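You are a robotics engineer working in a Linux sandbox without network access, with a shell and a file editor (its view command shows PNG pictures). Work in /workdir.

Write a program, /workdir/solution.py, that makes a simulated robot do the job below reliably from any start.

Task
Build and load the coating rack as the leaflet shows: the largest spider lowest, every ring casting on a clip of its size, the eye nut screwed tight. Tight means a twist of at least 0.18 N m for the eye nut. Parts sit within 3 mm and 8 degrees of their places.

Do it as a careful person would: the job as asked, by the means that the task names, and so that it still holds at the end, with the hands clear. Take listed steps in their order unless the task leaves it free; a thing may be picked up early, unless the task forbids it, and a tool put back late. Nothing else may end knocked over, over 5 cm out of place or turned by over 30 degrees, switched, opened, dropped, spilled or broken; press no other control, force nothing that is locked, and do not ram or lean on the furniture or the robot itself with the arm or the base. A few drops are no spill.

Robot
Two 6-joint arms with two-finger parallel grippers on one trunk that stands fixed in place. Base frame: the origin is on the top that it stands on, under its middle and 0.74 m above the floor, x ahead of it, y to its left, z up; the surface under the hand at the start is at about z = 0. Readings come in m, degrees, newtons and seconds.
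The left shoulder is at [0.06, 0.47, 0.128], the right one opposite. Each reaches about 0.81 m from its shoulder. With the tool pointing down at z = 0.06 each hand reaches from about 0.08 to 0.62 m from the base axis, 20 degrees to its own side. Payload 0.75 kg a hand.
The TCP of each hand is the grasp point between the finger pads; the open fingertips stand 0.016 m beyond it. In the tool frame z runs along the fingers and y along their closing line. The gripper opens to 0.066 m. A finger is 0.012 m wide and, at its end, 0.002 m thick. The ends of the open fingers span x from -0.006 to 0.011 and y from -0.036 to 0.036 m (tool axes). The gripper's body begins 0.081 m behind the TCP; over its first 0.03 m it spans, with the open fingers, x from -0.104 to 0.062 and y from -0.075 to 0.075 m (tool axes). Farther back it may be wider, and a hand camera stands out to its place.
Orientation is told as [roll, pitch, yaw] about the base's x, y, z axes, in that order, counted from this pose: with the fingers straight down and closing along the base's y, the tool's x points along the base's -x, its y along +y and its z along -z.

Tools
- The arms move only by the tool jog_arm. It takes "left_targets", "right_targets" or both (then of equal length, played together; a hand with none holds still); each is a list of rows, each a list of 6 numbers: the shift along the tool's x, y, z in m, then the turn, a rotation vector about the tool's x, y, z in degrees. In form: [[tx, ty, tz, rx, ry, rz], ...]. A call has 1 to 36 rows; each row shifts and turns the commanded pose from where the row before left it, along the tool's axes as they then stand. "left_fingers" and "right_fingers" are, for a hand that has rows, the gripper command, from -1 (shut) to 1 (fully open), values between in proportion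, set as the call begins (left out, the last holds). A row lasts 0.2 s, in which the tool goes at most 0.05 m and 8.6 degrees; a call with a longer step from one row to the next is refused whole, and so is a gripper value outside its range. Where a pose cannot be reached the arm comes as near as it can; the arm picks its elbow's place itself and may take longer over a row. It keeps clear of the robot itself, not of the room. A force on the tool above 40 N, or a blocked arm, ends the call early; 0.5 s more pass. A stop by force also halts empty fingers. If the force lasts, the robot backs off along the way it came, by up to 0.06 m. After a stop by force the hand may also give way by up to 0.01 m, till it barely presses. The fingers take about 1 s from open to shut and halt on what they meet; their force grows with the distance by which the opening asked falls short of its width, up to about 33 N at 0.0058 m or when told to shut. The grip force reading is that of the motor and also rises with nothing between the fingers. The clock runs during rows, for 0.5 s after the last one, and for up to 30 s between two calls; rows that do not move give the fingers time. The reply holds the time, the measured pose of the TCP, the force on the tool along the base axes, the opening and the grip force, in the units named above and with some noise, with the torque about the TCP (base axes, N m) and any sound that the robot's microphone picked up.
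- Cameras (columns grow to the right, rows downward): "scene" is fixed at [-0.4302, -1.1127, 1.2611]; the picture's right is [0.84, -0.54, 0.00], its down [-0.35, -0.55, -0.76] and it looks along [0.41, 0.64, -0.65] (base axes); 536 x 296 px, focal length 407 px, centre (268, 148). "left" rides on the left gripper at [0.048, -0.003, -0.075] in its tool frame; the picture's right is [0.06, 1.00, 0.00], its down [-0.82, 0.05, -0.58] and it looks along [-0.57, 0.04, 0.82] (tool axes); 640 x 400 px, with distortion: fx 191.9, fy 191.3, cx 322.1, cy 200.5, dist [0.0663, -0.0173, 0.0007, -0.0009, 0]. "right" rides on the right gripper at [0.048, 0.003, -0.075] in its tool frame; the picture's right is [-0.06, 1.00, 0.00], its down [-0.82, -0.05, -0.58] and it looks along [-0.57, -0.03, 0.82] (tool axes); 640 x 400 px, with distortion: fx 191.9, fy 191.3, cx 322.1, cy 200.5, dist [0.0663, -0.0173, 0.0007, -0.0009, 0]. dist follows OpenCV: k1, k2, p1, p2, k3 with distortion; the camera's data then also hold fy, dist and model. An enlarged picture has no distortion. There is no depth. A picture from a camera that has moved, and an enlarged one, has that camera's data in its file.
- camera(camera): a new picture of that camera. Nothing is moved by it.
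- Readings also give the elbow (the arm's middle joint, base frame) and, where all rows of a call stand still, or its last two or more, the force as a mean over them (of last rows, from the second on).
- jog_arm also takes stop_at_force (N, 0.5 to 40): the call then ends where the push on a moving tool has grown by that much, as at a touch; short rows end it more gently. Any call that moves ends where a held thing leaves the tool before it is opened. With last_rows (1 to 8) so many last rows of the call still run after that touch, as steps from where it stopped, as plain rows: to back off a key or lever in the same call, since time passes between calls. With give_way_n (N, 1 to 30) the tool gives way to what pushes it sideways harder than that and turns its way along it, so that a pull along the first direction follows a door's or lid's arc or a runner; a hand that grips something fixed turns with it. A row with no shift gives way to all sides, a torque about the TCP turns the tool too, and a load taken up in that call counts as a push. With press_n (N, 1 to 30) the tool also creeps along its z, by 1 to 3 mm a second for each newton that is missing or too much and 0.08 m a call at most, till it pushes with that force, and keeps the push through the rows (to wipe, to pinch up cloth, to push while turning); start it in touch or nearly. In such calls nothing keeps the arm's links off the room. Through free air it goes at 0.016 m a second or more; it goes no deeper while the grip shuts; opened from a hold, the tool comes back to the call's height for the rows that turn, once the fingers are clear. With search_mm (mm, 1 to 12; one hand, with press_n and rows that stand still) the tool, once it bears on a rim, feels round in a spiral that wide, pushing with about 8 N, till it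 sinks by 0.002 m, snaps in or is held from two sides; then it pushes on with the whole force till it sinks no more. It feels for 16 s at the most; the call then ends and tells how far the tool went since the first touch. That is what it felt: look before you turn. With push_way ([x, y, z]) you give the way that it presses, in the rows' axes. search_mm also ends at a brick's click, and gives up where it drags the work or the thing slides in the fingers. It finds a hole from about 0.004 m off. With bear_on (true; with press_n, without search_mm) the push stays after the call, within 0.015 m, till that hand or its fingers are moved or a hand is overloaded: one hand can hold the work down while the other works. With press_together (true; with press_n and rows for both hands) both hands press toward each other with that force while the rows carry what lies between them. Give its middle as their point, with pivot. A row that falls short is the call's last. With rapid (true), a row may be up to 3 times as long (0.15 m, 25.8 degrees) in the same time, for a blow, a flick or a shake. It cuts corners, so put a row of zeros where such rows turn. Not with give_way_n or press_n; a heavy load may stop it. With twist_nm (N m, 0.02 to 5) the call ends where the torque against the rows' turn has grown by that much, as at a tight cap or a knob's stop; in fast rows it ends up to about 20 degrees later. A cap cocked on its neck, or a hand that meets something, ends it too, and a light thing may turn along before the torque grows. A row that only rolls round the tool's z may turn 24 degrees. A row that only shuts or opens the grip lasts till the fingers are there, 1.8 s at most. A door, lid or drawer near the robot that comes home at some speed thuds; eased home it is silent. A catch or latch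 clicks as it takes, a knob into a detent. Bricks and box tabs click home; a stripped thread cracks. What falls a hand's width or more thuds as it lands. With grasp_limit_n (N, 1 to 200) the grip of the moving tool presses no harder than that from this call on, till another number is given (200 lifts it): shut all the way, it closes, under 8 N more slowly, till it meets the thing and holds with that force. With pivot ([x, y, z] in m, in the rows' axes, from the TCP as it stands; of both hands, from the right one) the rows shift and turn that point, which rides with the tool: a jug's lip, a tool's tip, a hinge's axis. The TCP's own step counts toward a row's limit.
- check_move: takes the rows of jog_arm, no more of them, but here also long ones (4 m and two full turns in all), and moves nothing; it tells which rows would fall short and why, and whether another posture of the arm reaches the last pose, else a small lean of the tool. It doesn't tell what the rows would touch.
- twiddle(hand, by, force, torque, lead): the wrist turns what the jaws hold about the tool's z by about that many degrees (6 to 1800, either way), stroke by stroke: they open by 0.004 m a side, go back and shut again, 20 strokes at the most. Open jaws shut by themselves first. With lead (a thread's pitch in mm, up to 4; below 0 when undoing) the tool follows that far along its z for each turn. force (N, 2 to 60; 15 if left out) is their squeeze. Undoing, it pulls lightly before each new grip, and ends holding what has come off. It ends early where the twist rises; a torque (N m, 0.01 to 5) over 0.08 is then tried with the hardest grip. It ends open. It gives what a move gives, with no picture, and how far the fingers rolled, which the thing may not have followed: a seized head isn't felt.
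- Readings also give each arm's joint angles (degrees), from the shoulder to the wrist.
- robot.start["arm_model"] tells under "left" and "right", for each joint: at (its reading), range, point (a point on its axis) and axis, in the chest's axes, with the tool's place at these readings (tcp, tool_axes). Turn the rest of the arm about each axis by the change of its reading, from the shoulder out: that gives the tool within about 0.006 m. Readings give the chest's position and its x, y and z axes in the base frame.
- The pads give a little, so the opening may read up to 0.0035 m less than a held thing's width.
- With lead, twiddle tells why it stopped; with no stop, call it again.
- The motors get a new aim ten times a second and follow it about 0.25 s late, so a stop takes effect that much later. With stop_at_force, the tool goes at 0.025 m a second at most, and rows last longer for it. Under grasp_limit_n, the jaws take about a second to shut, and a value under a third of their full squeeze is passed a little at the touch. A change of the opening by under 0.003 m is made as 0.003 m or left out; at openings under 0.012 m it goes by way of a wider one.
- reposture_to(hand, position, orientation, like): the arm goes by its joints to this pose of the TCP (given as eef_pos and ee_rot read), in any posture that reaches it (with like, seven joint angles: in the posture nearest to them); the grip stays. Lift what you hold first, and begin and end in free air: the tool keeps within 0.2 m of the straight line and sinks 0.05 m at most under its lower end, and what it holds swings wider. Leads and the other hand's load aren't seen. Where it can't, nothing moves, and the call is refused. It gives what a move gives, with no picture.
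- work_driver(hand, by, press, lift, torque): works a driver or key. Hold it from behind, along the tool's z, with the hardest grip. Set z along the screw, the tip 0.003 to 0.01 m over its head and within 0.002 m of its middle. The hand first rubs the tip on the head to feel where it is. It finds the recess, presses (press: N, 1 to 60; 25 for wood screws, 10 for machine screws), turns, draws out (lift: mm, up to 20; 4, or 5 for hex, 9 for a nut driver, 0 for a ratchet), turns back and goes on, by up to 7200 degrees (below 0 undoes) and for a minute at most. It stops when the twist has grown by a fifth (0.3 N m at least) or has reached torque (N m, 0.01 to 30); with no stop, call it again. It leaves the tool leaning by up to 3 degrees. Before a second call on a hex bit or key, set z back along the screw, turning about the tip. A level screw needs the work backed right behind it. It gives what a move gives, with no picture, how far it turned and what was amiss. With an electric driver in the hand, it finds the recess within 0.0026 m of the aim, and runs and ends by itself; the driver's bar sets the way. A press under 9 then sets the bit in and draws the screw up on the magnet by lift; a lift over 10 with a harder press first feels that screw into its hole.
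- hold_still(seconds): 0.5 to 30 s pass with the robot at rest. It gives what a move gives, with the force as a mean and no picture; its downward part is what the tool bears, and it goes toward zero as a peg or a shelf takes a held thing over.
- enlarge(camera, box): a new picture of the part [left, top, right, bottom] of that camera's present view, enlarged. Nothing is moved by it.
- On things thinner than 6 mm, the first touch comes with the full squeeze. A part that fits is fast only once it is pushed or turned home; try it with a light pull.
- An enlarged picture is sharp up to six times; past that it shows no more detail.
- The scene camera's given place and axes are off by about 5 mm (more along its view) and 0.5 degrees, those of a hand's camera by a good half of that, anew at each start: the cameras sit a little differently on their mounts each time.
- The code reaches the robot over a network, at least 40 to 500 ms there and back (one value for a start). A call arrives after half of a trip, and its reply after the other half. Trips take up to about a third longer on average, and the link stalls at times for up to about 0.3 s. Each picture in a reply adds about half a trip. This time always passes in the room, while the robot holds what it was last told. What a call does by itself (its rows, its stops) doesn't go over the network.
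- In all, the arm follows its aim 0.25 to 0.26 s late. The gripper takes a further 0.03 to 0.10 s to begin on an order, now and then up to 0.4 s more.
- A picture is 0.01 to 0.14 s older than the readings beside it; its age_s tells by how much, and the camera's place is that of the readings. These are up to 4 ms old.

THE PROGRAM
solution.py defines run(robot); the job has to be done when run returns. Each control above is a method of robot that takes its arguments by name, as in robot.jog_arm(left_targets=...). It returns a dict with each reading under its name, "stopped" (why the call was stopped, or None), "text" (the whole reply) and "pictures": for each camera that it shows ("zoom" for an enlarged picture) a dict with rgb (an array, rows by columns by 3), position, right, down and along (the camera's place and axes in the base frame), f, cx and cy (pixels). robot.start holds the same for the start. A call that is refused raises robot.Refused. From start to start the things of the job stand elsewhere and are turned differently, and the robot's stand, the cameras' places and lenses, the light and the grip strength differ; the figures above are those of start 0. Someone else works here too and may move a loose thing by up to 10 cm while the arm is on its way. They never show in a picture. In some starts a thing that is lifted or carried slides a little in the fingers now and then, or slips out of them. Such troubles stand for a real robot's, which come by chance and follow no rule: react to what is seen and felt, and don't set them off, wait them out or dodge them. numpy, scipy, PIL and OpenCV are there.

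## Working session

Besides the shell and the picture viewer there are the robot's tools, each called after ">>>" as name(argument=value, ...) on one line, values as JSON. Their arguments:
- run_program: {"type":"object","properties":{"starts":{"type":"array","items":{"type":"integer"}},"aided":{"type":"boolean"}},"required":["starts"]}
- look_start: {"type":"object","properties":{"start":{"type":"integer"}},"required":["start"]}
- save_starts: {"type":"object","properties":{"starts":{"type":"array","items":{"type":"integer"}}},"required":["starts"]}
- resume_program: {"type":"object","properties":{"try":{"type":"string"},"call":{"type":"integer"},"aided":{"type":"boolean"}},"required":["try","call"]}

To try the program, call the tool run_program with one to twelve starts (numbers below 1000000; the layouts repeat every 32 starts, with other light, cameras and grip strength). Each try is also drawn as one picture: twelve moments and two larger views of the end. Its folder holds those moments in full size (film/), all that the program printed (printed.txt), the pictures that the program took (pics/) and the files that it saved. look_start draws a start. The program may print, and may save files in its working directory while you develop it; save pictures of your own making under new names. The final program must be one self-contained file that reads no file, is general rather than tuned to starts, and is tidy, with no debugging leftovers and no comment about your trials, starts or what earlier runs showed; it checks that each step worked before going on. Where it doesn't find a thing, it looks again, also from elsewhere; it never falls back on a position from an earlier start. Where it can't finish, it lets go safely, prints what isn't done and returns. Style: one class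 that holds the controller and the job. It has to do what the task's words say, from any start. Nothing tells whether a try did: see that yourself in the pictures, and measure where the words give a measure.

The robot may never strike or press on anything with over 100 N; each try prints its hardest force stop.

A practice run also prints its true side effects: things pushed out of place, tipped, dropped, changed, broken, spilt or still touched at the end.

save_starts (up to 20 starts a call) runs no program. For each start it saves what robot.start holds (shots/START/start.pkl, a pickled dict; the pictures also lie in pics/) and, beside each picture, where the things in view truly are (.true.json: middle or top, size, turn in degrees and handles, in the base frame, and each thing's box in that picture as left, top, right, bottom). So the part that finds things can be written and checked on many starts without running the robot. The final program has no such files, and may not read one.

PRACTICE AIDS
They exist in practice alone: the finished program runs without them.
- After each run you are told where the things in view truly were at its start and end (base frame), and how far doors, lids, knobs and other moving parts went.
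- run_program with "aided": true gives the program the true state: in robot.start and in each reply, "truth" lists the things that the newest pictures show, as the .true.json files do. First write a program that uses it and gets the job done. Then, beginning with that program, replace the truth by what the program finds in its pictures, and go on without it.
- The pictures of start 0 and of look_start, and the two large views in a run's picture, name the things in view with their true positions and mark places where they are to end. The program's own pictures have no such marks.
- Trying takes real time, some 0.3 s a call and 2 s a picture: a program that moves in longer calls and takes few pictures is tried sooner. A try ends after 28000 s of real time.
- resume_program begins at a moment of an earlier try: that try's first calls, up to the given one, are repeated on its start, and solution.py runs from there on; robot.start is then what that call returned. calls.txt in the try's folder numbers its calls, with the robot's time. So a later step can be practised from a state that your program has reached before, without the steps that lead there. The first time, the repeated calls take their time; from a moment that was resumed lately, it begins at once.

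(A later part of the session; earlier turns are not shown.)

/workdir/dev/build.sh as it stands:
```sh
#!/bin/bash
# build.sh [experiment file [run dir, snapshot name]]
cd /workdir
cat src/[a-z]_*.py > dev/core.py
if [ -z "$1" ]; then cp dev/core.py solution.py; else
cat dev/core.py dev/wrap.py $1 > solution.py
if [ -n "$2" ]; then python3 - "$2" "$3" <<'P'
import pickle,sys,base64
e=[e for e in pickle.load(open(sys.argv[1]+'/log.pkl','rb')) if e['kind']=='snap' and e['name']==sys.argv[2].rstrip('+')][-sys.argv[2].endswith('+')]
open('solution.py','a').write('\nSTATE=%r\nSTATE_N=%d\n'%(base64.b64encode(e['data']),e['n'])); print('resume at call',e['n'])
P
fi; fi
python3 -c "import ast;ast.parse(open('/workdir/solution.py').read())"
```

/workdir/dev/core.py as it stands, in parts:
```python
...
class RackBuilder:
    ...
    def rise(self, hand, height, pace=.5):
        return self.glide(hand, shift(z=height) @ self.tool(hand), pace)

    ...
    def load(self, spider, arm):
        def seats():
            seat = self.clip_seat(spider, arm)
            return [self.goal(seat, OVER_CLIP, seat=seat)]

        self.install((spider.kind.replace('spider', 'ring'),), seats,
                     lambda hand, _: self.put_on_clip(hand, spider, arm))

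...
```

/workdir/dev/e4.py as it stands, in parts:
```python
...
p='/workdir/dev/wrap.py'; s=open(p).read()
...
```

>>> run_program(starts=[333,59,327], aided=true)

```text
start 333: the program ran to its end; ended at 1652 s after 883 calls; force stops 0; side effects: none; picture: runs/064_start333/film.png
truly, at the start (base frame, m): spacer middle [0.438, -0.159, 0.008], turned -161.0 degrees; large spider middle [0.276, -0.374, 0.01], turned -49.0 degrees; large ring casting middle [0.199, 0.3, 0.023], turned -21.0 degrees; large ring casting middle [0.175, 0.239, 0.023], turned -21.0 degrees; large ring casting middle [0.151, 0.178, 0.023], turned -21.0 degrees; large ring casting middle [0.127, 0.116, 0.023], turned -21.0 degrees; spacer middle [0.457, -0.537, 0.008], turned 35.0 degrees; medium spider middle [0.276, -0.572, 0.01], turned -44.0 degrees; medium ring casting middle [0.272, 0.272, 0.023], turned -21.0 degrees; medium ring casting middle [0.247, 0.21, 0.023], turned -21.0 degrees; medium ring casting middle [0.223, 0.149, 0.023], turned -21.0 degrees; medium ring casting middle [0.199, 0.087, 0.023], turned -21.0 degrees; spacer middle [0.462, -0.713, 0.008], turned -23.0 degrees; small spider middle [0.445, -0.355, 0.01], turned -45.0 degrees; small ring casting middle [0.335, 0.247, 0.023], turned -21.0 degrees; small ring casting middle [0.311, 0.185, 0.023], turned -21.0 degrees
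truly, at the end (base frame, m): spacer middle [0.311, -0.14, 0.098], turned 101.0 degrees; large spider middle [0.311, -0.139, 0.044], turned 89.0 degrees; large ring casting middle [0.311, -0.065, 0.039], turned 88.0 degrees; large ring casting middle [0.385, -0.14, 0.039], turned -2.0 degrees; large ring casting middle [0.311, -0.215, 0.039], turned -91.0 degrees; large ring casting middle [0.235, -0.139, 0.039], turned 178.0 degrees; spacer middle [0.311, -0.139, 0.062], turned -52.0 degrees; medium spider middle [0.31, -0.139, 0.08], turned 132.0 degrees; medium ring casting middle [0.267, -0.095, 0.075], turned 131.0 degrees; medium ring casting middle [0.353, -0.184, 0.075], turned -47.0 degrees; medium ring casting middle [0.356, -0.096, 0.075], turned 42.0 degrees; medium ring casting middle [0.266, -0.183, 0.075], turned -138.0 degrees; spacer middle [0.311, -0.139, 0.026], turned 67.0 degrees; small spider middle [0.311, -0.139, 0.116], turned -93.0 degrees; small ring casting middle [0.361, -0.14, 0.111], turned -2.0 degrees; small ring casting middle [0.312, -0.089, 0.111], turned 87.0 degrees
S LS LR LR> LR LR> LR  [253 find rack]
LR S MS MR MR MR> MR MR> MR S SS SR SR> SR SR SR> SR C  [676 find rack]
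LN> N <4.5 16N><-3.4 6N>||||||18 21 23 28 26 29 34 35 base 0.04
The rack is built and loaded, its eye nut tight.
cpu 96 calls 883

start 59: the program ran to its end; ended at 1818 s after 931 calls; force stops 0; side effects: none; picture: runs/064_start59/film.png
truly, at the start (base frame, m): spacer middle [0.49, -0.573, 0.008], turned 170.0 degrees; large spider middle [0.285, -0.375, 0.01], turned -45.0 degrees; large ring casting middle [0.188, 0.293, 0.023], turned -8.0 degrees; large ring casting middle [0.179, 0.228, 0.023], turned -8.0 degrees; large ring casting middle [0.169, 0.162, 0.023], turned -8.0 degrees; large ring casting middle [0.16, 0.097, 0.023], turned -8.0 degrees; spacer middle [0.395, -0.533, 0.008], turned -90.0 degrees; medium spider middle [0.244, -0.586, 0.01], turned -49.0 degrees; medium ring casting middle [0.265, 0.282, 0.023], turned -8.0 degrees; medium ring casting middle [0.256, 0.216, 0.023], turned -8.0 degrees; medium ring casting middle [0.246, 0.151, 0.023], turned -8.0 degrees; medium ring casting middle [0.237, 0.086, 0.023], turned -8.0 degrees; spacer middle [0.629, -0.462, 0.008], turned 56.0 degrees; small spider middle [0.445, -0.355, 0.01], turned -45.0 degrees; small ring casting middle [0.332, 0.272, 0.023], turned -8.0 degrees; small ring casting middle [0.323, 0.206, 0.023], turned -8.0 degrees
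truly, at the end (base frame, m): spacer middle [0.31, -0.139, 0.026], turned -159.0 degrees; large spider middle [0.31, -0.14, 0.044], turned 89.0 degrees; large ring casting middle [0.311, -0.065, 0.039], turned 88.0 degrees; large ring casting middle [0.31, -0.215, 0.039], turned -91.0 degrees; large ring casting middle [0.385, -0.14, 0.039], turned -2.0 degrees; large ring casting middle [0.234, -0.14, 0.039], turned 179.0 degrees; spacer middle [0.31, -0.14, 0.062], turned 146.0 degrees; medium spider middle [0.31, -0.14, 0.08], turned 132.0 degrees; medium ring casting middle [0.355, -0.097, 0.075], turned 42.0 degrees; medium ring casting middle [0.267, -0.095, 0.075], turned 132.0 degrees; medium ring casting middle [0.352, -0.185, 0.075], turned -48.0 degrees; medium ring casting middle [0.265, -0.183, 0.075], turned -137.0 degrees; spacer middle [0.31, -0.139, 0.098], turned 85.0 degrees; small spider middle [0.31, -0.139, 0.116], turned 177.0 degrees; small ring casting middle [0.309, -0.189, 0.111], turned -92.0 degrees; small ring casting middle [0.36, -0.14, 0.111], turned -3.0 degrees
S Trying again: the spacer is not where it was.
 [103 put away]
S LS LR LR LR> LR LR> LR S MS MR MR> MR MR> MR MR S SS SR SR> SR  [624 find rack]
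SR> SR SR C LN> N <6.8 20N><-1.7 10N>||||||22 24 22 23 28 30 34 30 base 0.04
The rack is built and loaded, its eye nut tight.
cpu 104 calls 931

start 327: the program ran to its end; ended at 1711 s after 852 calls; force stops 0; side effects: none; picture: runs/064_start327/film.png
truly, at the start (base frame, m): spacer middle [0.411, -0.5, 0.008], turned -77.0 degrees; large spider middle [0.285, -0.375, 0.01], turned -45.0 degrees; large ring casting middle [0.128, 0.227, 0.023], turned -3.0 degrees; large ring casting middle [0.124, 0.161, 0.023], turned -3.0 degrees; large ring casting middle [0.121, 0.096, 0.023], turned -3.0 degrees; large ring casting middle [0.117, 0.03, 0.023], turned -3.0 degrees; spacer middle [0.466, -0.587, 0.008], turned -82.0 degrees; medium spider middle [0.241, -0.528, 0.01], turned -52.0 degrees; medium ring casting middle [0.206, 0.223, 0.023], turned -3.0 degrees; medium ring casting middle [0.202, 0.157, 0.023], turned -3.0 degrees; medium ring casting middle [0.198, 0.091, 0.023], turned -3.0 degrees; medium ring casting middle [0.195, 0.025, 0.023], turned -3.0 degrees; spacer middle [0.439, -0.629, 0.008], turned -95.0 degrees; small spider middle [0.445, -0.355, 0.01], turned -45.0 degrees; small ring casting middle [0.274, 0.218, 0.023], turned -3.0 degrees; small ring casting middle [0.27, 0.153, 0.023], turned -3.0 degrees
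truly, at the end (base frame, m): spacer middle [0.309, -0.14, 0.098], turned 133.0 degrees; large spider middle [0.31, -0.14, 0.044], turned 88.0 degrees; large ring casting middle [0.31, -0.065, 0.039], turned 89.0 degrees; large ring casting middle [0.385, -0.141, 0.039], turned -2.0 degrees; large ring casting middle [0.31, -0.216, 0.039], turned -92.0 degrees; large ring casting middle [0.235, -0.14, 0.039], turned 178.0 degrees; spacer middle [0.31, -0.14, 0.062], turned 178.0 degrees; medium spider middle [0.31, -0.14, 0.08], turned 132.0 degrees; medium ring casting middle [0.355, -0.097, 0.075], turned 42.0 degrees; medium ring casting middle [0.267, -0.095, 0.075], turned 132.0 degrees; medium ring casting middle [0.353, -0.184, 0.075], turned -47.0 degrees; medium ring casting middle [0.265, -0.183, 0.075], turned -138.0 degrees; spacer middle [0.31, -0.139, 0.026], turned -24.0 degrees; small spider middle [0.31, -0.14, 0.116], turned 87.0 degrees; small ring casting middle [0.36, -0.141, 0.111], turned -3.0 degrees; small ring casting middle [0.308, -0.19, 0.111], turned -94.0 degrees
S LS LR LR  [195 find rack]
LR> LR  [243 find rack]
LR S MS MR MR MR> MR MR S SS SR SR SR>   # 553 jog_arm STOPPED stopped in row 12 (left hand): the held thing left the tool; the commanded pose is now the measured one []
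Trying again: the left arm was stopped on its way.
 [553 put away]
SR SR> SR C   # 638 jog_arm STOPPED stopped in row 6 (right hand): the held thing left the tool; the commanded pose is now the measured one []
Trying again: the right arm was stopped on its way.
 [638 put away]
C N <5.4 18N><-3.0 9N>||||||18 23 21 27 33 39 40 42 base 0.04
The rack is built and loaded, its eye nut tight.
cpu 80 calls 852
```

```bash
cd /workdir/dev; cat > r4.py <<'P'
from off import *
import glob
for pat in ('05[59]','06[13]','064'):
    offs=[];F=[];rise=[];conf=[]
    for d in sorted(glob.glob(f'/workdir/runs/{pat}_*/log.pkl')):
        L=load(d.split('/')[-2]); on=False
        for i,e in enumerate(L):
            if e['kind']=='note' and e['what']=='plan': on='ring' in e['thing'] and e['at'][2,3]<.004; first=True; h=e['hand']; prev=None
            if on and e['kind']=='call':
                if e['kw'].get(h+'_fingers')==-1: F.append(e['r'][h+'_wrist_force'][2]); rise.append((e['r'][h+'_eef_pos'][2]-prev['r'][h+'_eef_pos'][2])*1e3)
                prev=e
            if on and e['kind']=='note' and e['what']=='grip' and first: offs.append(e['off']); first=False
    o=np.array(offs); print(pat,len(o),'grip off mean',o.mean(0),'max',np.abs(o).max(0),'F max',max(F),'rise mean/max',np.mean(rise).round(1),np.max(rise).round(1))
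for run,n in (('064_start333',253),('064_start59',624),('064_start327',195),('064_start327',243)):
    L=load(run); p=[e for e in L if e['kind']=='note' and e['what']=='plan' and e['n']<=n][-1]
    print(run,n,p['thing'],p['hand'],'from z %.0f'%(p['at'][2,3]*1e3),[(e['what'],round(e['share'],2),e['count']) for e in L if e['kind']=='fit' and e['n']==n])
P
python r4.py; grep -c "find rack" ../runs/05[59]_*/printed.txt | cut -d: -f2 | tr '\n' ' '
```

```text
05[59] 34 grip off mean [-0.93  0.16 -0.34  0.93  2.17  0.24] max [6.43 1.62 1.48 2.79 5.27 1.1 ] F max 9.1 rise mean/max -0.0 0.9
06[13] 22 grip off mean [-0.94  0.29 -0.24  0.89  1.86  0.04] max [5.1  1.65 1.53 2.28 6.08 3.86] F max 9.0 rise mean/max 0.2 3.4
064 15 grip off mean [-0.9   0.48 -0.16  1.12  2.5   0.16] max [1.89 1.55 1.73 2.28 5.16 1.26] F max 10.2 rise mean/max -0.2 0.3
064_start333 253 large ring right from z 0 [('large spider', 0.0, 0)]
064_start59 624 small ring right from z 0 [('small spider', np.float64(0.56), 31)]
064_start327 195 large ring right from z 19 [('large spider', 0.0, 0)]
064_start327 243 large ring right from z 0 [('large spider', 0.0, 0)]
0 0 0 1 0 0 0 0 0 1 0 0 1 2 0 0 1 0 0 0 0 0 0 0 
```

```bash
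cd /workdir; dev/build.sh; rm -rf dev/src_final3; cp -r src dev/src_final3; cp solution.py dev/final3_solution.py; diff dev/final2_solution.py solution.py; awk '{ if (length($0)>m) m=length($0) } END {print m}' solution.py; grep -c -E "truth|pickle|open\(" solution.py; md5sum solution.py
```

```text
959c959
<     def identify_fallen(self, picture, kinds, ring):
---
>     def identify_fallen(self, picture, kinds, ring, rests=FALLEN):
963c963
<         for kind, way_round, (height, axis, lean) in itertools.product(kinds, (0, np.pi), FALLEN):
---
>         for kind, way_round, (height, axis, lean) in itertools.product(kinds, (0, np.pi), rests):
1400a1401,1406
>     def possible_rests(self, ring):
>         """How a ring may lie. One that was seen flat, with nothing near to prop it up, can only be flat."""
>         balls = self.obstacles(ring)
>         gap = np.min(norm(balls[:, :3] - self.middle(ring), axis=1) - balls[:, 3])
>         return FALLEN[:1] if gap > ring.shape.radius and ring.pose[2, 2] > np.cos(5 * DEG) else FALLEN
> 
1409c1415
<             share, fallen = self.identify_fallen(picture, (thing.kind,), thing)
---
>             share, fallen = self.identify_fallen(picture, (thing.kind,), thing, self.possible_rests(thing))
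1500,1501c1506,1507
<         if thing.kind == 'lying nut':
<             # Its eye is safe in the pads only if the fingertips touch the table.
---
>         if thing.kind == 'lying nut' or thing.kind in RINGS and thing.pose[2, 3] < TRAY_FLOOR / 2:
>             # What is low and rounded is safe in the pads only if the fingertips touch the table.
117
0
cd554bb1d27708c8d19928c2a4f5aa14  solution.py
```

>>> run_program(starts=[342,343,344,345,346,347,348,349,354,356,359,365], aided=false)

```text
start 342: the program ran to its end; ended at 1436 s after 776 calls; force stops 0; side effects: none; picture: runs/065_start342/film.png
truly, at the start (base frame, m): spacer middle [0.416, -0.343, 0.008], turned -92.0 degrees; large spider middle [0.285, -0.225, 0.01], turned -45.0 degrees; large ring casting middle [0.258, 0.364, 0.023], turned 2.0 degrees; large ring casting middle [0.26, 0.298, 0.023], turned 2.0 degrees; large ring casting middle [0.262, 0.232, 0.023], turned 2.0 degrees; large ring casting middle [0.264, 0.166, 0.023], turned 2.0 degrees; spacer middle [0.475, -0.498, 0.008], turned 2.0 degrees; medium spider middle [0.257, -0.441, 0.01], turned -61.0 degrees; medium ring casting middle [0.336, 0.366, 0.023], turned 2.0 degrees; medium ring casting middle [0.338, 0.3, 0.023], turned 2.0 degrees; medium ring casting middle [0.34, 0.234, 0.023], turned 2.0 degrees; medium ring casting middle [0.342, 0.168, 0.023], turned 2.0 degrees; spacer middle [0.407, -0.482, 0.008], turned -94.0 degrees; small spider middle [0.445, -0.205, 0.01], turned -45.0 degrees; small ring casting middle [0.404, 0.367, 0.023], turned 2.0 degrees; small ring casting middle [0.406, 0.301, 0.023], turned 2.0 degrees
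truly, at the end (base frame, m): spacer middle [0.312, 0.01, 0.098], turned 83.0 degrees; large spider middle [0.312, 0.009, 0.044], turned -91.0 degrees; large ring casting middle [0.311, 0.084, 0.039], turned 89.0 degrees; large ring casting middle [0.236, 0.009, 0.039], turned 179.0 degrees; large ring casting middle [0.313, -0.066, 0.039], turned -91.0 degrees; large ring casting middle [0.387, 0.009, 0.039], turned -1.0 degrees; spacer middle [0.312, 0.009, 0.062], turned -33.0 degrees; medium spider middle [0.312, 0.009, 0.08], turned -138.0 degrees; medium ring casting middle [0.267, -0.033, 0.075], turned -138.0 degrees; medium ring casting middle [0.269, 0.054, 0.075], turned 133.0 degrees; medium ring casting middle [0.355, -0.035, 0.075], turned -48.0 degrees; medium ring casting middle [0.357, 0.052, 0.075], turned 42.0 degrees; spacer middle [0.312, 0.01, 0.026], turned -59.0 degrees; small spider middle [0.312, 0.009, 0.116], turned 85.0 degrees; small ring casting middle [0.261, 0.011, 0.111], turned 176.0 degrees; small ring casting middle [0.362, 0.006, 0.111], turned -4.0 degrees
The rack is built and loaded, its eye nut tight.

start 343: the program ran to its end; ended at 821 s after 462 calls; force stops 0; side effects: none; picture: runs/065_start343/film.png
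truly, at the start (base frame, m): spacer middle [0.407, -0.287, 0.008], turned -103.0 degrees; large spider middle [0.285, -0.175, 0.01], turned -45.0 degrees; large ring casting middle [0.213, 0.401, 0.023], turned 1.0 degrees; large ring casting middle [0.214, 0.335, 0.023], turned 1.0 degrees; large ring casting middle [0.214, 0.269, 0.023], turned 1.0 degrees; large ring casting middle [0.215, 0.203, 0.023], turned 1.0 degrees; spacer middle [0.644, -0.229, 0.008], turned 118.0 degrees; medium spider middle [0.239, -0.318, 0.01], turned -39.0 degrees; medium ring casting middle [0.291, 0.402, 0.023], turned 1.0 degrees; medium ring casting middle [0.292, 0.336, 0.023], turned 1.0 degrees; medium ring casting middle [0.292, 0.27, 0.023], turned 1.0 degrees; medium ring casting middle [0.293, 0.204, 0.023], turned 1.0 degrees; spacer middle [0.466, -0.443, 0.008], turned -150.0 degrees; small spider middle [0.445, -0.155, 0.01], turned -45.0 degrees; small ring casting middle [0.359, 0.403, 0.023], turned 1.0 degrees; small ring casting middle [0.36, 0.337, 0.023], turned 1.0 degrees
truly, at the end (base frame, m): spacer middle [0.31, 0.06, 0.062], turned -16.0 degrees; large spider middle [0.311, 0.059, 0.044], turned 90.0 degrees; large ring casting middle [0.236, 0.057, 0.039], turned 179.0 degrees; large ring casting middle [0.312, -0.016, 0.039], turned -90.0 degrees; large ring casting middle [0.386, 0.061, 0.039], turned 0.0 degrees; large ring casting middle [0.309, 0.134, 0.039], turned 90.0 degrees; spacer middle [0.687, -0.161, 0.008], turned 125.0 degrees; medium spider middle [0.311, 0.059, 0.08], turned -135.0 degrees; medium ring casting middle [0.353, 0.105, 0.075], turned 44.0 degrees; medium ring casting middle [0.265, 0.102, 0.075], turned 135.0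 degrees; medium ring casting middle [0.356, 0.017, 0.075], turned -44.0 degrees; medium ring casting middle [0.268, 0.014, 0.075], turned -135.0 degrees; spacer middle [0.311, 0.059, 0.026], turned 157.0 degrees; small spider middle [0.445, -0.155, 0.01], turned -45.0 degrees; small ring casting middle [0.359, 0.403, 0.023], turned 1.0 degrees; small ring casting middle [0.36, 0.337, 0.023], turned 1.0 degrees
Trying again: the spacer is not where it was.
Looking again: no hand can bring the spacer from where it was seen.
Looking again: no hand can bring the spacer from where it was seen.
Looking again: no hand can bring the spacer from where it was seen.
Looking again: no hand can bring the spacer from where it was seen.
Looking again: no hand can bring the spacer from where it was seen.
Looking again: no hand can bring the spacer from where it was seen.
Looking again: no hand can bring the spacer from where it was seen.
Looking again: no hand can bring the spacer from where it was seen.
Looking again: no hand can bring the spacer from where it was seen.
Looking again: no hand can bring the spacer from where it was seen.
Looking again: no hand can bring the spacer from where it was seen.
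Looking again: no hand can bring the spacer from where it was seen.
Looking again: no hand can bring the spacer from where it was seen.
Stopping: the spacer would not go to its place.
Not done: 1 x spacer not fitted, 1 x collar not fitted, 1 x small spider not fitted, 4 x small ring not fitted, eye nut not tight.

start 344: the program ran to its end; ended at 1693 s after 898 calls; force stops 0; side effects: none; picture: runs/065_start344/film.png
truly, at the start (base frame, m): spacer middle [0.399, -0.392, 0.008], turned -96.0 degrees; large spider middle [0.285, -0.275, 0.01], turned -45.0 degrees; large ring casting middle [0.196, 0.339, 0.023], turned -25.0 degrees; large ring casting middle [0.168, 0.279, 0.023], turned -25.0 degrees; large ring casting middle [0.14, 0.22, 0.023], turned -25.0 degrees; large ring casting middle [0.112, 0.16, 0.023], turned -25.0 degrees; spacer middle [0.496, -0.381, 0.008], turned -72.0 degrees; medium spider middle [0.27, -0.445, 0.01], turned -45.0 degrees; medium ring casting middle [0.266, 0.306, 0.023], turned -25.0 degrees; medium ring casting middle [0.238, 0.246, 0.023], turned -25.0 degrees; medium ring casting middle [0.21, 0.186, 0.023], turned -25.0 degrees; medium ring casting middle [0.182, 0.127, 0.023], turned -25.0 degrees; spacer middle [0.477, -0.551, 0.008], turned -98.0 degrees; small spider middle [0.445, -0.255, 0.01], turned -45.0 degrees; small ring casting middle [0.328, 0.277, 0.023], turned -25.0 degrees; small ring casting middle [0.3, 0.217, 0.023], turned -25.0 degrees
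truly, at the end (base frame, m): spacer middle [0.31, -0.039, 0.026], turned -175.0 degrees; large spider middle [0.31, -0.04, 0.044], turned 180.0 degrees; large ring casting middle [0.309, 0.035, 0.039], turned 89.0 degrees; large ring casting middle [0.235, -0.041, 0.039], turned 179.0 degrees; large ring casting middle [0.386, -0.038, 0.039], turned 0.0 degrees; large ring casting middle [0.312, -0.114, 0.039], turned -90.0 degrees; spacer middle [0.311, -0.039, 0.098], turned 76.0 degrees; medium spider middle [0.31, -0.04, 0.08], turned -137.0 degrees; medium ring casting middle [0.355, 0.004, 0.075], turned 43.0 degrees; medium ring casting middle [0.267, -0.083, 0.075], turned -137.0 degrees; medium ring casting middle [0.267, 0.004, 0.075], turned 133.0 degrees; medium ring casting middle [0.354, -0.083, 0.075], turned -46.0 degrees; spacer middle [0.31, -0.04, 0.062], turned -102.0 degrees; small spider middle [0.31, -0.04, 0.116], turned 87.0 degrees; small ring casting middle [0.26, -0.038, 0.111], turned 175.0 degrees; small ring casting middle [0.311, 0.011, 0.111], turned 87.0 degrees
The rack is built and loaded, its eye nut tight.

start 345: the program ran to its end; ended at 1598 s after 774 calls; force stops 0; side effects: none; picture: runs/065_start345/film.png
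truly, at the start (base frame, m): spacer middle [0.465, -0.27, 0.008], turned -88.0 degrees; large spider middle [0.283, -0.199, 0.01], turned -47.0 degrees; large ring casting middle [0.289, 0.448, 0.023], turned -32.0 degrees; large ring casting middle [0.254, 0.392, 0.023], turned -32.0 degrees; large ring casting middle [0.22, 0.336, 0.023], turned -32.0 degrees; large ring casting middle [0.185, 0.28, 0.023], turned -32.0 degrees; spacer middle [0.555, -0.204, 0.008], turned -156.0 degrees; medium spider middle [0.27, -0.345, 0.01], turned -45.0 degrees; medium ring casting middle [0.355, 0.407, 0.023], turned -32.0 degrees; medium ring casting middle [0.321, 0.351, 0.023], turned -32.0 degrees; medium ring casting middle [0.286, 0.294, 0.023], turned -32.0 degrees; medium ring casting middle [0.251, 0.238, 0.023], turned -32.0 degrees; spacer middle [0.44, -0.394, 0.008], turned 27.0 degrees; small spider middle [0.387, -0.134, 0.01], turned -33.0 degrees; small ring casting middle [0.413, 0.371, 0.023], turned -32.0 degrees; small ring casting middle [0.378, 0.315, 0.023], turned -32.0 degrees
truly, at the end (base frame, m): spacer middle [0.31, 0.06, 0.062], turned -26.0 degrees; large spider middle [0.31, 0.06, 0.044], turned 179.0 degrees; large ring casting middle [0.311, -0.016, 0.039], turned -91.0 degrees; large ring casting middle [0.386, 0.06, 0.039], turned -1.0 degrees; large ring casting middle [0.31, 0.135, 0.039], turned 89.0 degrees; large ring casting middle [0.235, 0.059, 0.039], turned 179.0 degrees; spacer middle [0.311, 0.059, 0.098], turned -130.0 degrees; medium spider middle [0.311, 0.06, 0.08], turned 132.0 degrees; medium ring casting middle [0.268, 0.104, 0.075], turned 132.0 degrees; medium ring casting middle [0.266, 0.016, 0.075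], turned -138.0 degrees; medium ring casting middle [0.354, 0.015, 0.075], turned -47.0 degrees; medium ring casting middle [0.356, 0.103, 0.075], turned 42.0 degrees; spacer middle [0.31, 0.06, 0.026], turned -22.0 degrees; small spider middle [0.31, 0.06, 0.116], turned 86.0 degrees; small ring casting middle [0.309, 0.009, 0.111], turned -92.0 degrees; small ring casting middle [0.312, 0.11, 0.111], turned 85.0 degrees
The rack is built and loaded, its eye nut tight.

start 346: the program ran to its end; ended at 1682 s after 861 calls; force stops 0; side effects: none; picture: runs/065_start346/film.png
truly, at the start (base frame, m): spacer middle [0.518, -0.281, 0.008], turned -17.0 degrees; large spider middle [0.285, -0.175, 0.01], turned -45.0 degrees; large ring casting middle [0.3, 0.44, 0.023], turned -24.0 degrees; large ring casting middle [0.273, 0.38, 0.023], turned -24.0 degrees; large ring casting middle [0.245, 0.32, 0.023], turned -24.0 degrees; large ring casting middle [0.218, 0.26, 0.023], turned -24.0 degrees; spacer middle [0.412, -0.357, 0.008], turned -97.0 degrees; medium spider middle [0.27, -0.345, 0.01], turned -45.0 degrees; medium ring casting middle [0.371, 0.408, 0.023], turned -24.0 degrees; medium ring casting middle [0.344, 0.348, 0.023], turned -24.0 degrees; medium ring casting middle [0.316, 0.287, 0.023], turned -24.0 degrees; medium ring casting middle [0.289, 0.227, 0.023], turned -24.0 degrees; spacer middle [0.424, -0.472, 0.008], turned -80.0 degrees; small spider middle [0.445, -0.155, 0.01], turned -45.0 degrees; small ring casting middle [0.433, 0.379, 0.023], turned -24.0 degrees; small ring casting middle [0.405, 0.319, 0.023], turned -24.0 degrees
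truly, at the end (base frame, m): spacer middle [0.311, 0.06, 0.098], turned 39.0 degrees; large spider middle [0.31, 0.059, 0.044], turned 89.0 degrees; large ring casting middle [0.236, 0.059, 0.039], turned 178.0 degrees; large ring casting middle [0.311, -0.016, 0.039], turned -91.0 degrees; large ring casting middle [0.386, 0.059, 0.039], turned -1.0 degrees; large ring casting middle [0.31, 0.134, 0.039], turned 88.0 degrees; spacer middle [0.311, 0.059, 0.062], turned 163.0 degrees; medium spider middle [0.311, 0.059, 0.08], turned 134.0 degrees; medium ring casting middle [0.267, 0.014, 0.075], turned -137.0 degrees; medium ring casting middle [0.354, 0.016, 0.075], turned -46.0 degrees; medium ring casting middle [0.354, 0.103, 0.075], turned 44.0 degrees; medium ring casting middle [0.267, 0.102, 0.075], turned 134.0 degrees; spacer middle [0.311, 0.06, 0.026], turned -156.0 degrees; small spider middle [0.311, 0.059, 0.116], turned -3.0 degrees; small ring casting middle [0.309, 0.009, 0.111], turned -93.0 degrees; small ring casting middle [0.26, 0.061, 0.111], turned 176.0 degrees
Trying again: the right arm was stopped on its way.
Trying again: the medium spider is not in the fingers.
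Trying again: the collar is not in the fingers.
The rack is built and loaded, its eye nut tight.

start 347: the program ran to its end; ended at 2268 s after 938 calls; force stops 1, the hardest at 40 N; side effects: none; picture: runs/065_start347/film.png
truly, at the start (base frame, m): spacer middle [0.49, -0.573, 0.008], turned 170.0 degrees; large spider middle [0.285, -0.375, 0.01], turned -45.0 degrees; large ring casting middle [0.188, 0.293, 0.023], turned -8.0 degrees; large ring casting middle [0.179, 0.227, 0.023], turned -8.0 degrees; large ring casting middle [0.169, 0.162, 0.023], turned -8.0 degrees; large ring casting middle [0.16, 0.097, 0.023], turned -8.0 degrees; spacer middle [0.395, -0.533, 0.008], turned -90.0 degrees; medium spider middle [0.244, -0.586, 0.01], turned -49.0 degrees; medium ring casting middle [0.265, 0.281, 0.023], turned -8.0 degrees; medium ring casting middle [0.256, 0.216, 0.023], turned -8.0 degrees; medium ring casting middle [0.246, 0.151, 0.023], turned -8.0 degrees; medium ring casting middle [0.237, 0.085, 0.023], turned -8.0 degrees; spacer middle [0.629, -0.462, 0.008], turned 56.0 degrees; small spider middle [0.445, -0.355, 0.01], turned -45.0 degrees; small ring casting middle [0.332, 0.272, 0.023], turned -8.0 degrees; small ring casting middle [0.323, 0.206, 0.023], turned -8.0 degrees
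truly, at the end (base frame, m): large spider middle [0.481, -0.074, 0.06], turned -112.0 degrees; large ring casting middle [0.188, 0.293, 0.023], turned -8.0 degrees; large ring casting middle [0.179, 0.227, 0.023], turned -8.0 degrees; large ring casting middle [0.169, 0.162, 0.023], turned -8.0 degrees; large ring casting middle [0.16, 0.097, 0.023], turned -8.0 degrees; spacer middle [0.395, -0.533, 0.008], turned -90.0 degrees; medium spider middle [0.244, -0.586, 0.01], turned -49.0 degrees; medium ring casting middle [0.265, 0.281, 0.023], turned -8.0 degrees; medium ring casting middle [0.256, 0.216, 0.023], turned -8.0 degrees; medium ring casting middle [0.246, 0.151, 0.023], turned -8.0 degrees; medium ring casting middle [0.237, 0.085, 0.023], turned -8.0 degrees; small spider middle [0.445, -0.355, 0.01], turned -45.0 degrees; small ring casting middle [0.332, 0.272, 0.023], turned -8.0 degrees; small ring casting middle [0.323, 0.206, 0.023], turned -8.0 degrees; small ring casting middle [0.314, 0.141, 0.023], turned -8.0 degrees; small ring casting middle [0.304, 0.076, 0.023], turned -8.0 degrees
Trying again: the spacer is not where it was.
Trying again: the spacer is not in the fingers.
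While looking: could not find every spacer or lying spacer.
Trying again: the large spider does not sit right.
Trying again: the large spider does not sit right.
Trying again: the large spider does not sit right.
Trying again: the large spider does not sit right.
Trying again: the large spider does not sit right.
Trying again: the large spider does not sit right.
Trying again: the large spider does not sit right.
Trying again: the large spider does not sit right.
Trying again: the large spider does not sit right.
Trying again: the large spider does not sit right.
Trying again: the large spider does not sit right.
Trying again: the large spider does not sit right.
Trying again: the large spider has shifted in the fingers.
Trying again: the right arm was stopped on its way.
Trying again: the right arm was stopped on its way.
While looking: could not find every large spider or medium spider or small spider.
While looking: could not find every large spider or medium spider or small spider.
While looking: could not find every large spider or medium spider or small spider.
Stopping: no further large spider is to be found.
Not done: 2 x spacer not fitted, 1 x collar not fitted, 1 x large spider not fitted, 1 x medium spider not fitted, 1 x small spider not fitted, 4 x large ring not fitted, 4 x medium ring not fitted, 4 x small ring not fitted, eye nut not tight.

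start 348: the program ran to its end; ended at 1943 s after 899 calls; force stops 0; side effects: none; picture: runs/065_start348/film.png
truly, at the start (base frame, m): spacer middle [0.428, -0.379, 0.008], turned -71.0 degrees; large spider middle [0.277, -0.279, 0.01], turned -49.0 degrees; large ring casting middle [0.159, 0.294, 0.023], turned 9.0 degrees; large ring casting middle [0.17, 0.228, 0.023], turned 9.0 degrees; large ring casting middle [0.181, 0.163, 0.023], turned 9.0 degrees; large ring casting middle [0.191, 0.098, 0.023], turned 9.0 degrees; spacer middle [0.429, -0.492, 0.008], turned 174.0 degrees; medium spider middle [0.27, -0.445, 0.01], turned -45.0 degrees; medium ring casting middle [0.236, 0.306, 0.023], turned 9.0 degrees; medium ring casting middle [0.247, 0.241, 0.023], turned 9.0 degrees; medium ring casting middle [0.258, 0.176, 0.023], turned 9.0 degrees; medium ring casting middle [0.268, 0.111, 0.023], turned 9.0 degrees; spacer middle [0.489, -0.534, 0.008], turned -172.0 degrees; small spider middle [0.445, -0.255, 0.01], turned -45.0 degrees; small ring casting middle [0.303, 0.317, 0.023], turned 9.0 degrees; small ring casting middle [0.314, 0.252, 0.023], turned 9.0 degrees
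truly, at the end (base frame, m): spacer middle [0.309, -0.039, 0.062], turned -115.0 degrees; large spider middle [0.31, -0.039, 0.044], turned 89.0 degrees; large ring casting middle [0.31, 0.036, 0.039], turned 88.0 degrees; large ring casting middle [0.384, -0.039, 0.039], turned -2.0 degrees; large ring casting middle [0.31, -0.114, 0.039], turned -92.0 degrees; large ring casting middle [0.235, -0.039, 0.039], turned 177.0 degrees; spacer middle [0.31, -0.039, 0.098], turned 77.0 degrees; medium spider middle [0.31, -0.039, 0.08], turned 131.0 degrees; medium ring casting middle [0.353, -0.085, 0.075], turned -49.0 degrees; medium ring casting middle [0.268, 0.006, 0.075], turned 131.0 degrees; medium ring casting middle [0.265, -0.081, 0.075], turned -139.0 degrees; medium ring casting middle [0.356, 0.003, 0.075], turned 41.0 degrees; spacer middle [0.309, -0.039, 0.026], turned -105.0 degrees; small spider middle [0.31, -0.039, 0.116], turned -5.0 degrees; small ring casting middle [0.26, -0.036, 0.111], turned 176.0 degrees; small ring casting middle [0.307, -0.09, 0.111], turned -95.0 degrees
Trying again: the right arm was stopped on its way.
The rack is built and loaded, its eye nut tight.

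start 349: the program ran to its end; ended at 1468 s after 780 calls; force stops 0; side effects: none; picture: runs/065_start349/film.png
truly, at the start (base frame, m): spacer middle [0.574, -0.283, 0.008], turned -112.0 degrees; large spider middle [0.285, -0.175, 0.01], turned -45.0 degrees; large ring casting middle [0.258, 0.486, 0.023], turned 9.0 degrees; large ring casting middle [0.268, 0.421, 0.023], turned 9.0 degrees; large ring casting middle [0.279, 0.356, 0.023], turned 9.0 degrees; large ring casting middle [0.289, 0.291, 0.023], turned 9.0 degrees; spacer middle [0.494, -0.331, 0.008], turned -81.0 degrees; medium spider middle [0.249, -0.374, 0.01], turned -67.0 degrees; medium ring casting middle [0.335, 0.499, 0.023], turned 9.0 degrees; medium ring casting middle [0.346, 0.433, 0.023], turned 9.0 degrees; medium ring casting middle [0.356, 0.368, 0.023], turned 9.0 degrees; medium ring casting middle [0.366, 0.303, 0.023], turned 9.0 degrees; spacer middle [0.419, -0.448, 0.008], turned -6.0 degrees; small spider middle [0.445, -0.155, 0.01], turned -45.0 degrees; small ring casting middle [0.402, 0.509, 0.023], turned 9.0 degrees; small ring casting middle [0.413, 0.444, 0.023], turned 9.0 degrees
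truly, at the end (base frame, m): spacer middle [0.31, 0.06, 0.098], turned -146.0 degrees; large spider middle [0.31, 0.06, 0.044], turned 89.0 degrees; large ring casting middle [0.31, 0.135, 0.039], turned 88.0 degrees; large ring casting middle [0.236, 0.059, 0.039], turned 178.0 degrees; large ring casting middle [0.311, -0.015, 0.039], turned -91.0 degrees; large ring casting middle [0.386, 0.059, 0.039], turned -2.0 degrees; spacer middle [0.31, 0.059, 0.062], turned 9.0 degrees; medium spider middle [0.31, 0.059, 0.08], turned 133.0 degrees; medium ring casting middle [0.354, 0.015, 0.075], turned -47.0 degrees; medium ring casting middle [0.354, 0.102, 0.075], turned 42.0 degrees; medium ring casting middle [0.266, 0.103, 0.075], turned 132.0 degrees; medium ring casting middle [0.265, 0.016, 0.075], turned -137.0 degrees; spacer middle [0.311, 0.06, 0.026], turned -65.0 degrees; small spider middle [0.31, 0.06, 0.116], turned -3.0 degrees; small ring casting middle [0.312, 0.11, 0.111], turned 86.0 degrees; small ring casting middle [0.26, 0.061, 0.111], turned 177.0 degrees
The rack is built and loaded, its eye nut tight.

start 354: the program ran to its end; ended at 1753 s after 930 calls; force stops 0; side effects: none; picture: runs/065_start354/film.png
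truly, at the start (base frame, m): spacer middle [0.437, -0.401, 0.008], turned -100.0 degrees; large spider middle [0.285, -0.275, 0.01], turned -45.0 degrees; large ring casting middle [0.116, 0.269, 0.023], turned 31.0 degrees; large ring casting middle [0.15, 0.213, 0.023], turned 31.0 degrees; large ring casting middle [0.184, 0.156, 0.023], turned 31.0 degrees; large ring casting middle [0.218, 0.099, 0.023], turned 31.0 degrees; spacer middle [0.465, -0.447, 0.008], turned -64.0 degrees; medium spider middle [0.26, -0.487, 0.01], turned -59.0 degrees; medium ring casting middle [0.183, 0.309, 0.023], turned 31.0 degrees; medium ring casting middle [0.217, 0.253, 0.023], turned 31.0 degrees; medium ring casting middle [0.251, 0.196, 0.023], turned 31.0 degrees; medium ring casting middle [0.285, 0.139, 0.023], turned 31.0 degrees; spacer middle [0.427, -0.547, 0.008], turned -128.0 degrees; small spider middle [0.444, -0.255, 0.01], turned -45.0 degrees; small ring casting middle [0.241, 0.344, 0.023], turned 31.0 degrees; small ring casting middle [0.275, 0.287, 0.023], turned 31.0 degrees
truly, at the end (base frame, m): spacer middle [0.309, -0.039, 0.062], turned -166.0 degrees; large spider middle [0.31, -0.039, 0.044], turned 179.0 degrees; large ring casting middle [0.31, 0.036, 0.039], turned 89.0 degrees; large ring casting middle [0.235, -0.04, 0.039], turned 179.0 degrees; large ring casting middle [0.385, -0.039, 0.039], turned -1.0 degrees; large ring casting middle [0.311, -0.114, 0.039], turned -91.0 degrees; spacer middle [0.31, -0.039, 0.098], turned 103.0 degrees; medium spider middle [0.31, -0.039, 0.08], turned -137.0 degrees; medium ring casting middle [0.265, -0.082, 0.075], turned -137.0 degrees; medium ring casting middle [0.267, 0.005,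 0.075], turned 133.0 degrees; medium ring casting middle [0.354, 0.003, 0.075], turned 43.0 degrees; medium ring casting middle [0.353, -0.083, 0.075], turned -47.0 degrees; spacer middle [0.311, -0.039, 0.026], turned -179.0 degrees; small spider middle [0.31, -0.039, 0.116], turned 87.0 degrees; small ring casting middle [0.312, 0.01, 0.111], turned 87.0 degrees; small ring casting middle [0.36, -0.041, 0.111], turned -2.0 degrees
Trying again: the right arm was stopped on its way.
Trying again: the fingers do not get down round the lying nut.
Trying again: the fingers do not get down round the lying nut.
The rack is built and loaded, its eye nut tight.

start 356: the program ran to its end; ended at 1752 s after 928 calls; force stops 0; side effects: none; picture: runs/065_start356/film.png
truly, at the start (base frame, m): spacer middle [0.437, -0.488, 0.008], turned -90.0 degrees; large spider middle [0.285, -0.375, 0.01], turned -45.0 degrees; large ring casting middle [0.132, 0.214, 0.023], turned 28.0 degrees; large ring casting middle [0.224, 0.039, 0.023], turned 28.0 degrees; spacer middle [0.439, -0.538, 0.008], turned -79.0 degrees; medium spider middle [0.27, -0.545, 0.01], turned -45.0 degrees; medium ring casting middle [0.232, 0.192, 0.023], turned 28.0 degrees; medium ring casting middle [0.263, 0.133, 0.023], turned 28.0 degrees; medium ring casting middle [0.293, 0.075, 0.023], turned 28.0 degrees; spacer middle [0.472, -0.61, 0.008], turned 11.0 degrees; small spider middle [0.475, -0.352, 0.01], turned -43.0 degrees; small ring casting middle [0.261, 0.282, 0.023], turned 28.0 degrees; small ring casting middle [0.292, 0.223, 0.023], turned 28.0 degrees; small ring casting middle [0.323, 0.165, 0.023], turned 28.0 degrees; small ring casting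 middle [0.354, 0.107, 0.023], turned 28.0 degrees; brass collar middle [0.49, -0.484, 0.005], turned -78.0 degrees
truly, at the end (base frame, m): spacer middle [0.311, -0.139, 0.098], turned 87.0 degrees; large spider middle [0.311, -0.139, 0.044], turned 90.0 degrees; large ring casting middle [0.31, -0.064, 0.039], turned 89.0 degrees; large ring casting middle [0.311, -0.215, 0.039], turned -90.0 degrees; large ring casting middle [0.386, -0.138, 0.039], turned -1.0 degrees; large ring casting middle [0.235, -0.14, 0.039], turned 179.0 degrees; spacer middle [0.31, -0.139, 0.062], turned -113.0 degrees; medium spider middle [0.31, -0.139, 0.08], turned 133.0 degrees; medium ring casting middle [0.354, -0.096, 0.075], turned 43.0 degrees; medium ring casting middle [0.353, -0.183, 0.075], turned -47.0 degrees; medium ring casting middle [0.267, -0.094, 0.075], turned 132.0 degrees; medium ring casting middle [0.266, -0.182, 0.075], turned -138.0 degrees; spacer middle [0.31, -0.139, 0.026], turned -149.0 degrees; small spider middle [0.311, -0.139, 0.116], turned -3.0 degrees; small ring casting middle [0.31, -0.189, 0.111], turned -93.0 degrees; small ring casting middle [0.312, -0.089, 0.111], turned 87.0 degrees
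Trying again: the spacer has shifted in the fingers.
The rack is built and loaded, its eye nut tight.

start 359: the program ran to its end; ended at 1545 s after 830 calls; force stops 0; side effects: none; picture: runs/065_start359/film.png
truly, at the start (base frame, m): spacer middle [0.411, -0.5, 0.008], turned -77.0 degrees; large spider middle [0.285, -0.375, 0.01], turned -45.0 degrees; large ring casting middle [0.128, 0.227, 0.023], turned -3.0 degrees; large ring casting middle [0.124, 0.161, 0.023], turned -3.0 degrees; large ring casting middle [0.121, 0.096, 0.023], turned -3.0 degrees; large ring casting middle [0.117, 0.03, 0.023], turned -3.0 degrees; spacer middle [0.466, -0.587, 0.008], turned -82.0 degrees; medium spider middle [0.241, -0.528, 0.01], turned -52.0 degrees; medium ring casting middle [0.206, 0.223, 0.023], turned -3.0 degrees; medium ring casting middle [0.202, 0.157, 0.023], turned -3.0 degrees; medium ring casting middle [0.198, 0.091, 0.023], turned -3.0 degrees; medium ring casting middle [0.195, 0.025, 0.023], turned -3.0 degrees; spacer middle [0.439, -0.629, 0.008], turned -95.0 degrees; small spider middle [0.445, -0.355, 0.01], turned -45.0 degrees; small ring casting middle [0.274, 0.218, 0.023], turned -3.0 degrees; small ring casting middle [0.27, 0.153, 0.023], turned -3.0 degrees
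truly, at the end (base frame, m): spacer middle [0.31, -0.14, 0.098], turned 133.0 degrees; large spider middle [0.31, -0.14, 0.044], turned 88.0 degrees; large ring casting middle [0.311, -0.065, 0.039], turned 88.0 degrees; large ring casting middle [0.384, -0.14, 0.039], turned -1.0 degrees; large ring casting middle [0.309, -0.215, 0.039], turned -92.0 degrees; large ring casting middle [0.235, -0.139, 0.039], turned 178.0 degrees; spacer middle [0.31, -0.14, 0.062], turned -177.0 degrees; medium spider middle [0.31, -0.141, 0.08], turned 133.0 degrees; medium ring casting middle [0.354, -0.097, 0.075], turned 43.0 degrees; medium ring casting middle [0.266, -0.096, 0.075], turned 132.0 degrees; medium ring casting middle [0.353, -0.184, 0.075], turned -47.0 degrees; medium ring casting middle [0.266, -0.184, 0.075], turned -137.0 degrees; spacer middle [0.31, -0.14, 0.026], turned -35.0 degrees; small spider middle [0.31, -0.14, 0.116], turned 87.0 degrees; small ring casting middle [0.36, -0.141, 0.111], turned -3.0 degrees; small ring casting middle [0.308, -0.19, 0.111], turned -92.0 degrees
The rack is built and loaded, its eye nut tight.

start 365: the program ran to its end; ended at 1992 s after 863 calls; force stops 0; side effects: none; picture: runs/065_start365/film.png
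truly, at the start (base frame, m): spacer middle [0.438, -0.159, 0.008], turned -161.0 degrees; large spider middle [0.276, -0.374, 0.01], turned -49.0 degrees; large ring casting middle [0.199, 0.3, 0.023], turned -21.0 degrees; large ring casting middle [0.175, 0.239, 0.023], turned -21.0 degrees; large ring casting middle [0.151, 0.178, 0.023], turned -21.0 degrees; large ring casting middle [0.127, 0.116, 0.023], turned -21.0 degrees; spacer middle [0.457, -0.537, 0.008], turned 35.0 degrees; medium spider middle [0.276, -0.572, 0.01], turned -44.0 degrees; medium ring casting middle [0.272, 0.272, 0.023], turned -21.0 degrees; medium ring casting middle [0.248, 0.21, 0.023], turned -21.0 degrees; medium ring casting middle [0.223, 0.149, 0.023], turned -21.0 degrees; medium ring casting middle [0.199, 0.087, 0.023], turned -21.0 degrees; spacer middle [0.462, -0.713, 0.008], turned -23.0 degrees; small spider middle [0.445, -0.355, 0.01], turned -45.0 degrees; small ring casting middle [0.335, 0.247, 0.023], turned -21.0 degrees; small ring casting middle [0.311, 0.185, 0.023], turned -21.0 degrees
truly, at the end (base frame, m): spacer middle [0.311, -0.14, 0.098], turned 103.0 degrees; large spider middle [0.311, -0.14, 0.044], turned 89.0 degrees; large ring casting middle [0.311, -0.065, 0.039], turned 88.0 degrees; large ring casting middle [0.386, -0.14, 0.039], turned -2.0 degrees; large ring casting middle [0.311, -0.215, 0.039], turned -91.0 degrees; large ring casting middle [0.236, -0.14, 0.039], turned 178.0 degrees; spacer middle [0.31, -0.139, 0.062], turned -51.0 degrees; medium spider middle [0.31, -0.14, 0.08], turned 133.0 degrees; medium ring casting middle [0.267, -0.096, 0.075], turned 132.0 degrees; medium ring casting middle [0.354, -0.183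, 0.075], turned -47.0 degrees; medium ring casting middle [0.355, -0.096, 0.075], turned 43.0 degrees; medium ring casting middle [0.266, -0.183, 0.075], turned -137.0 degrees; spacer middle [0.31, -0.139, 0.026], turned -104.0 degrees; small spider middle [0.311, -0.14, 0.116], turned -93.0 degrees; small ring casting middle [0.361, -0.142, 0.111], turned -3.0 degrees; small ring casting middle [0.312, -0.09, 0.111], turned 85.0 degrees
Trying again: the spacer is not where it was.
The rack is built and loaded, its eye nut tight.
```

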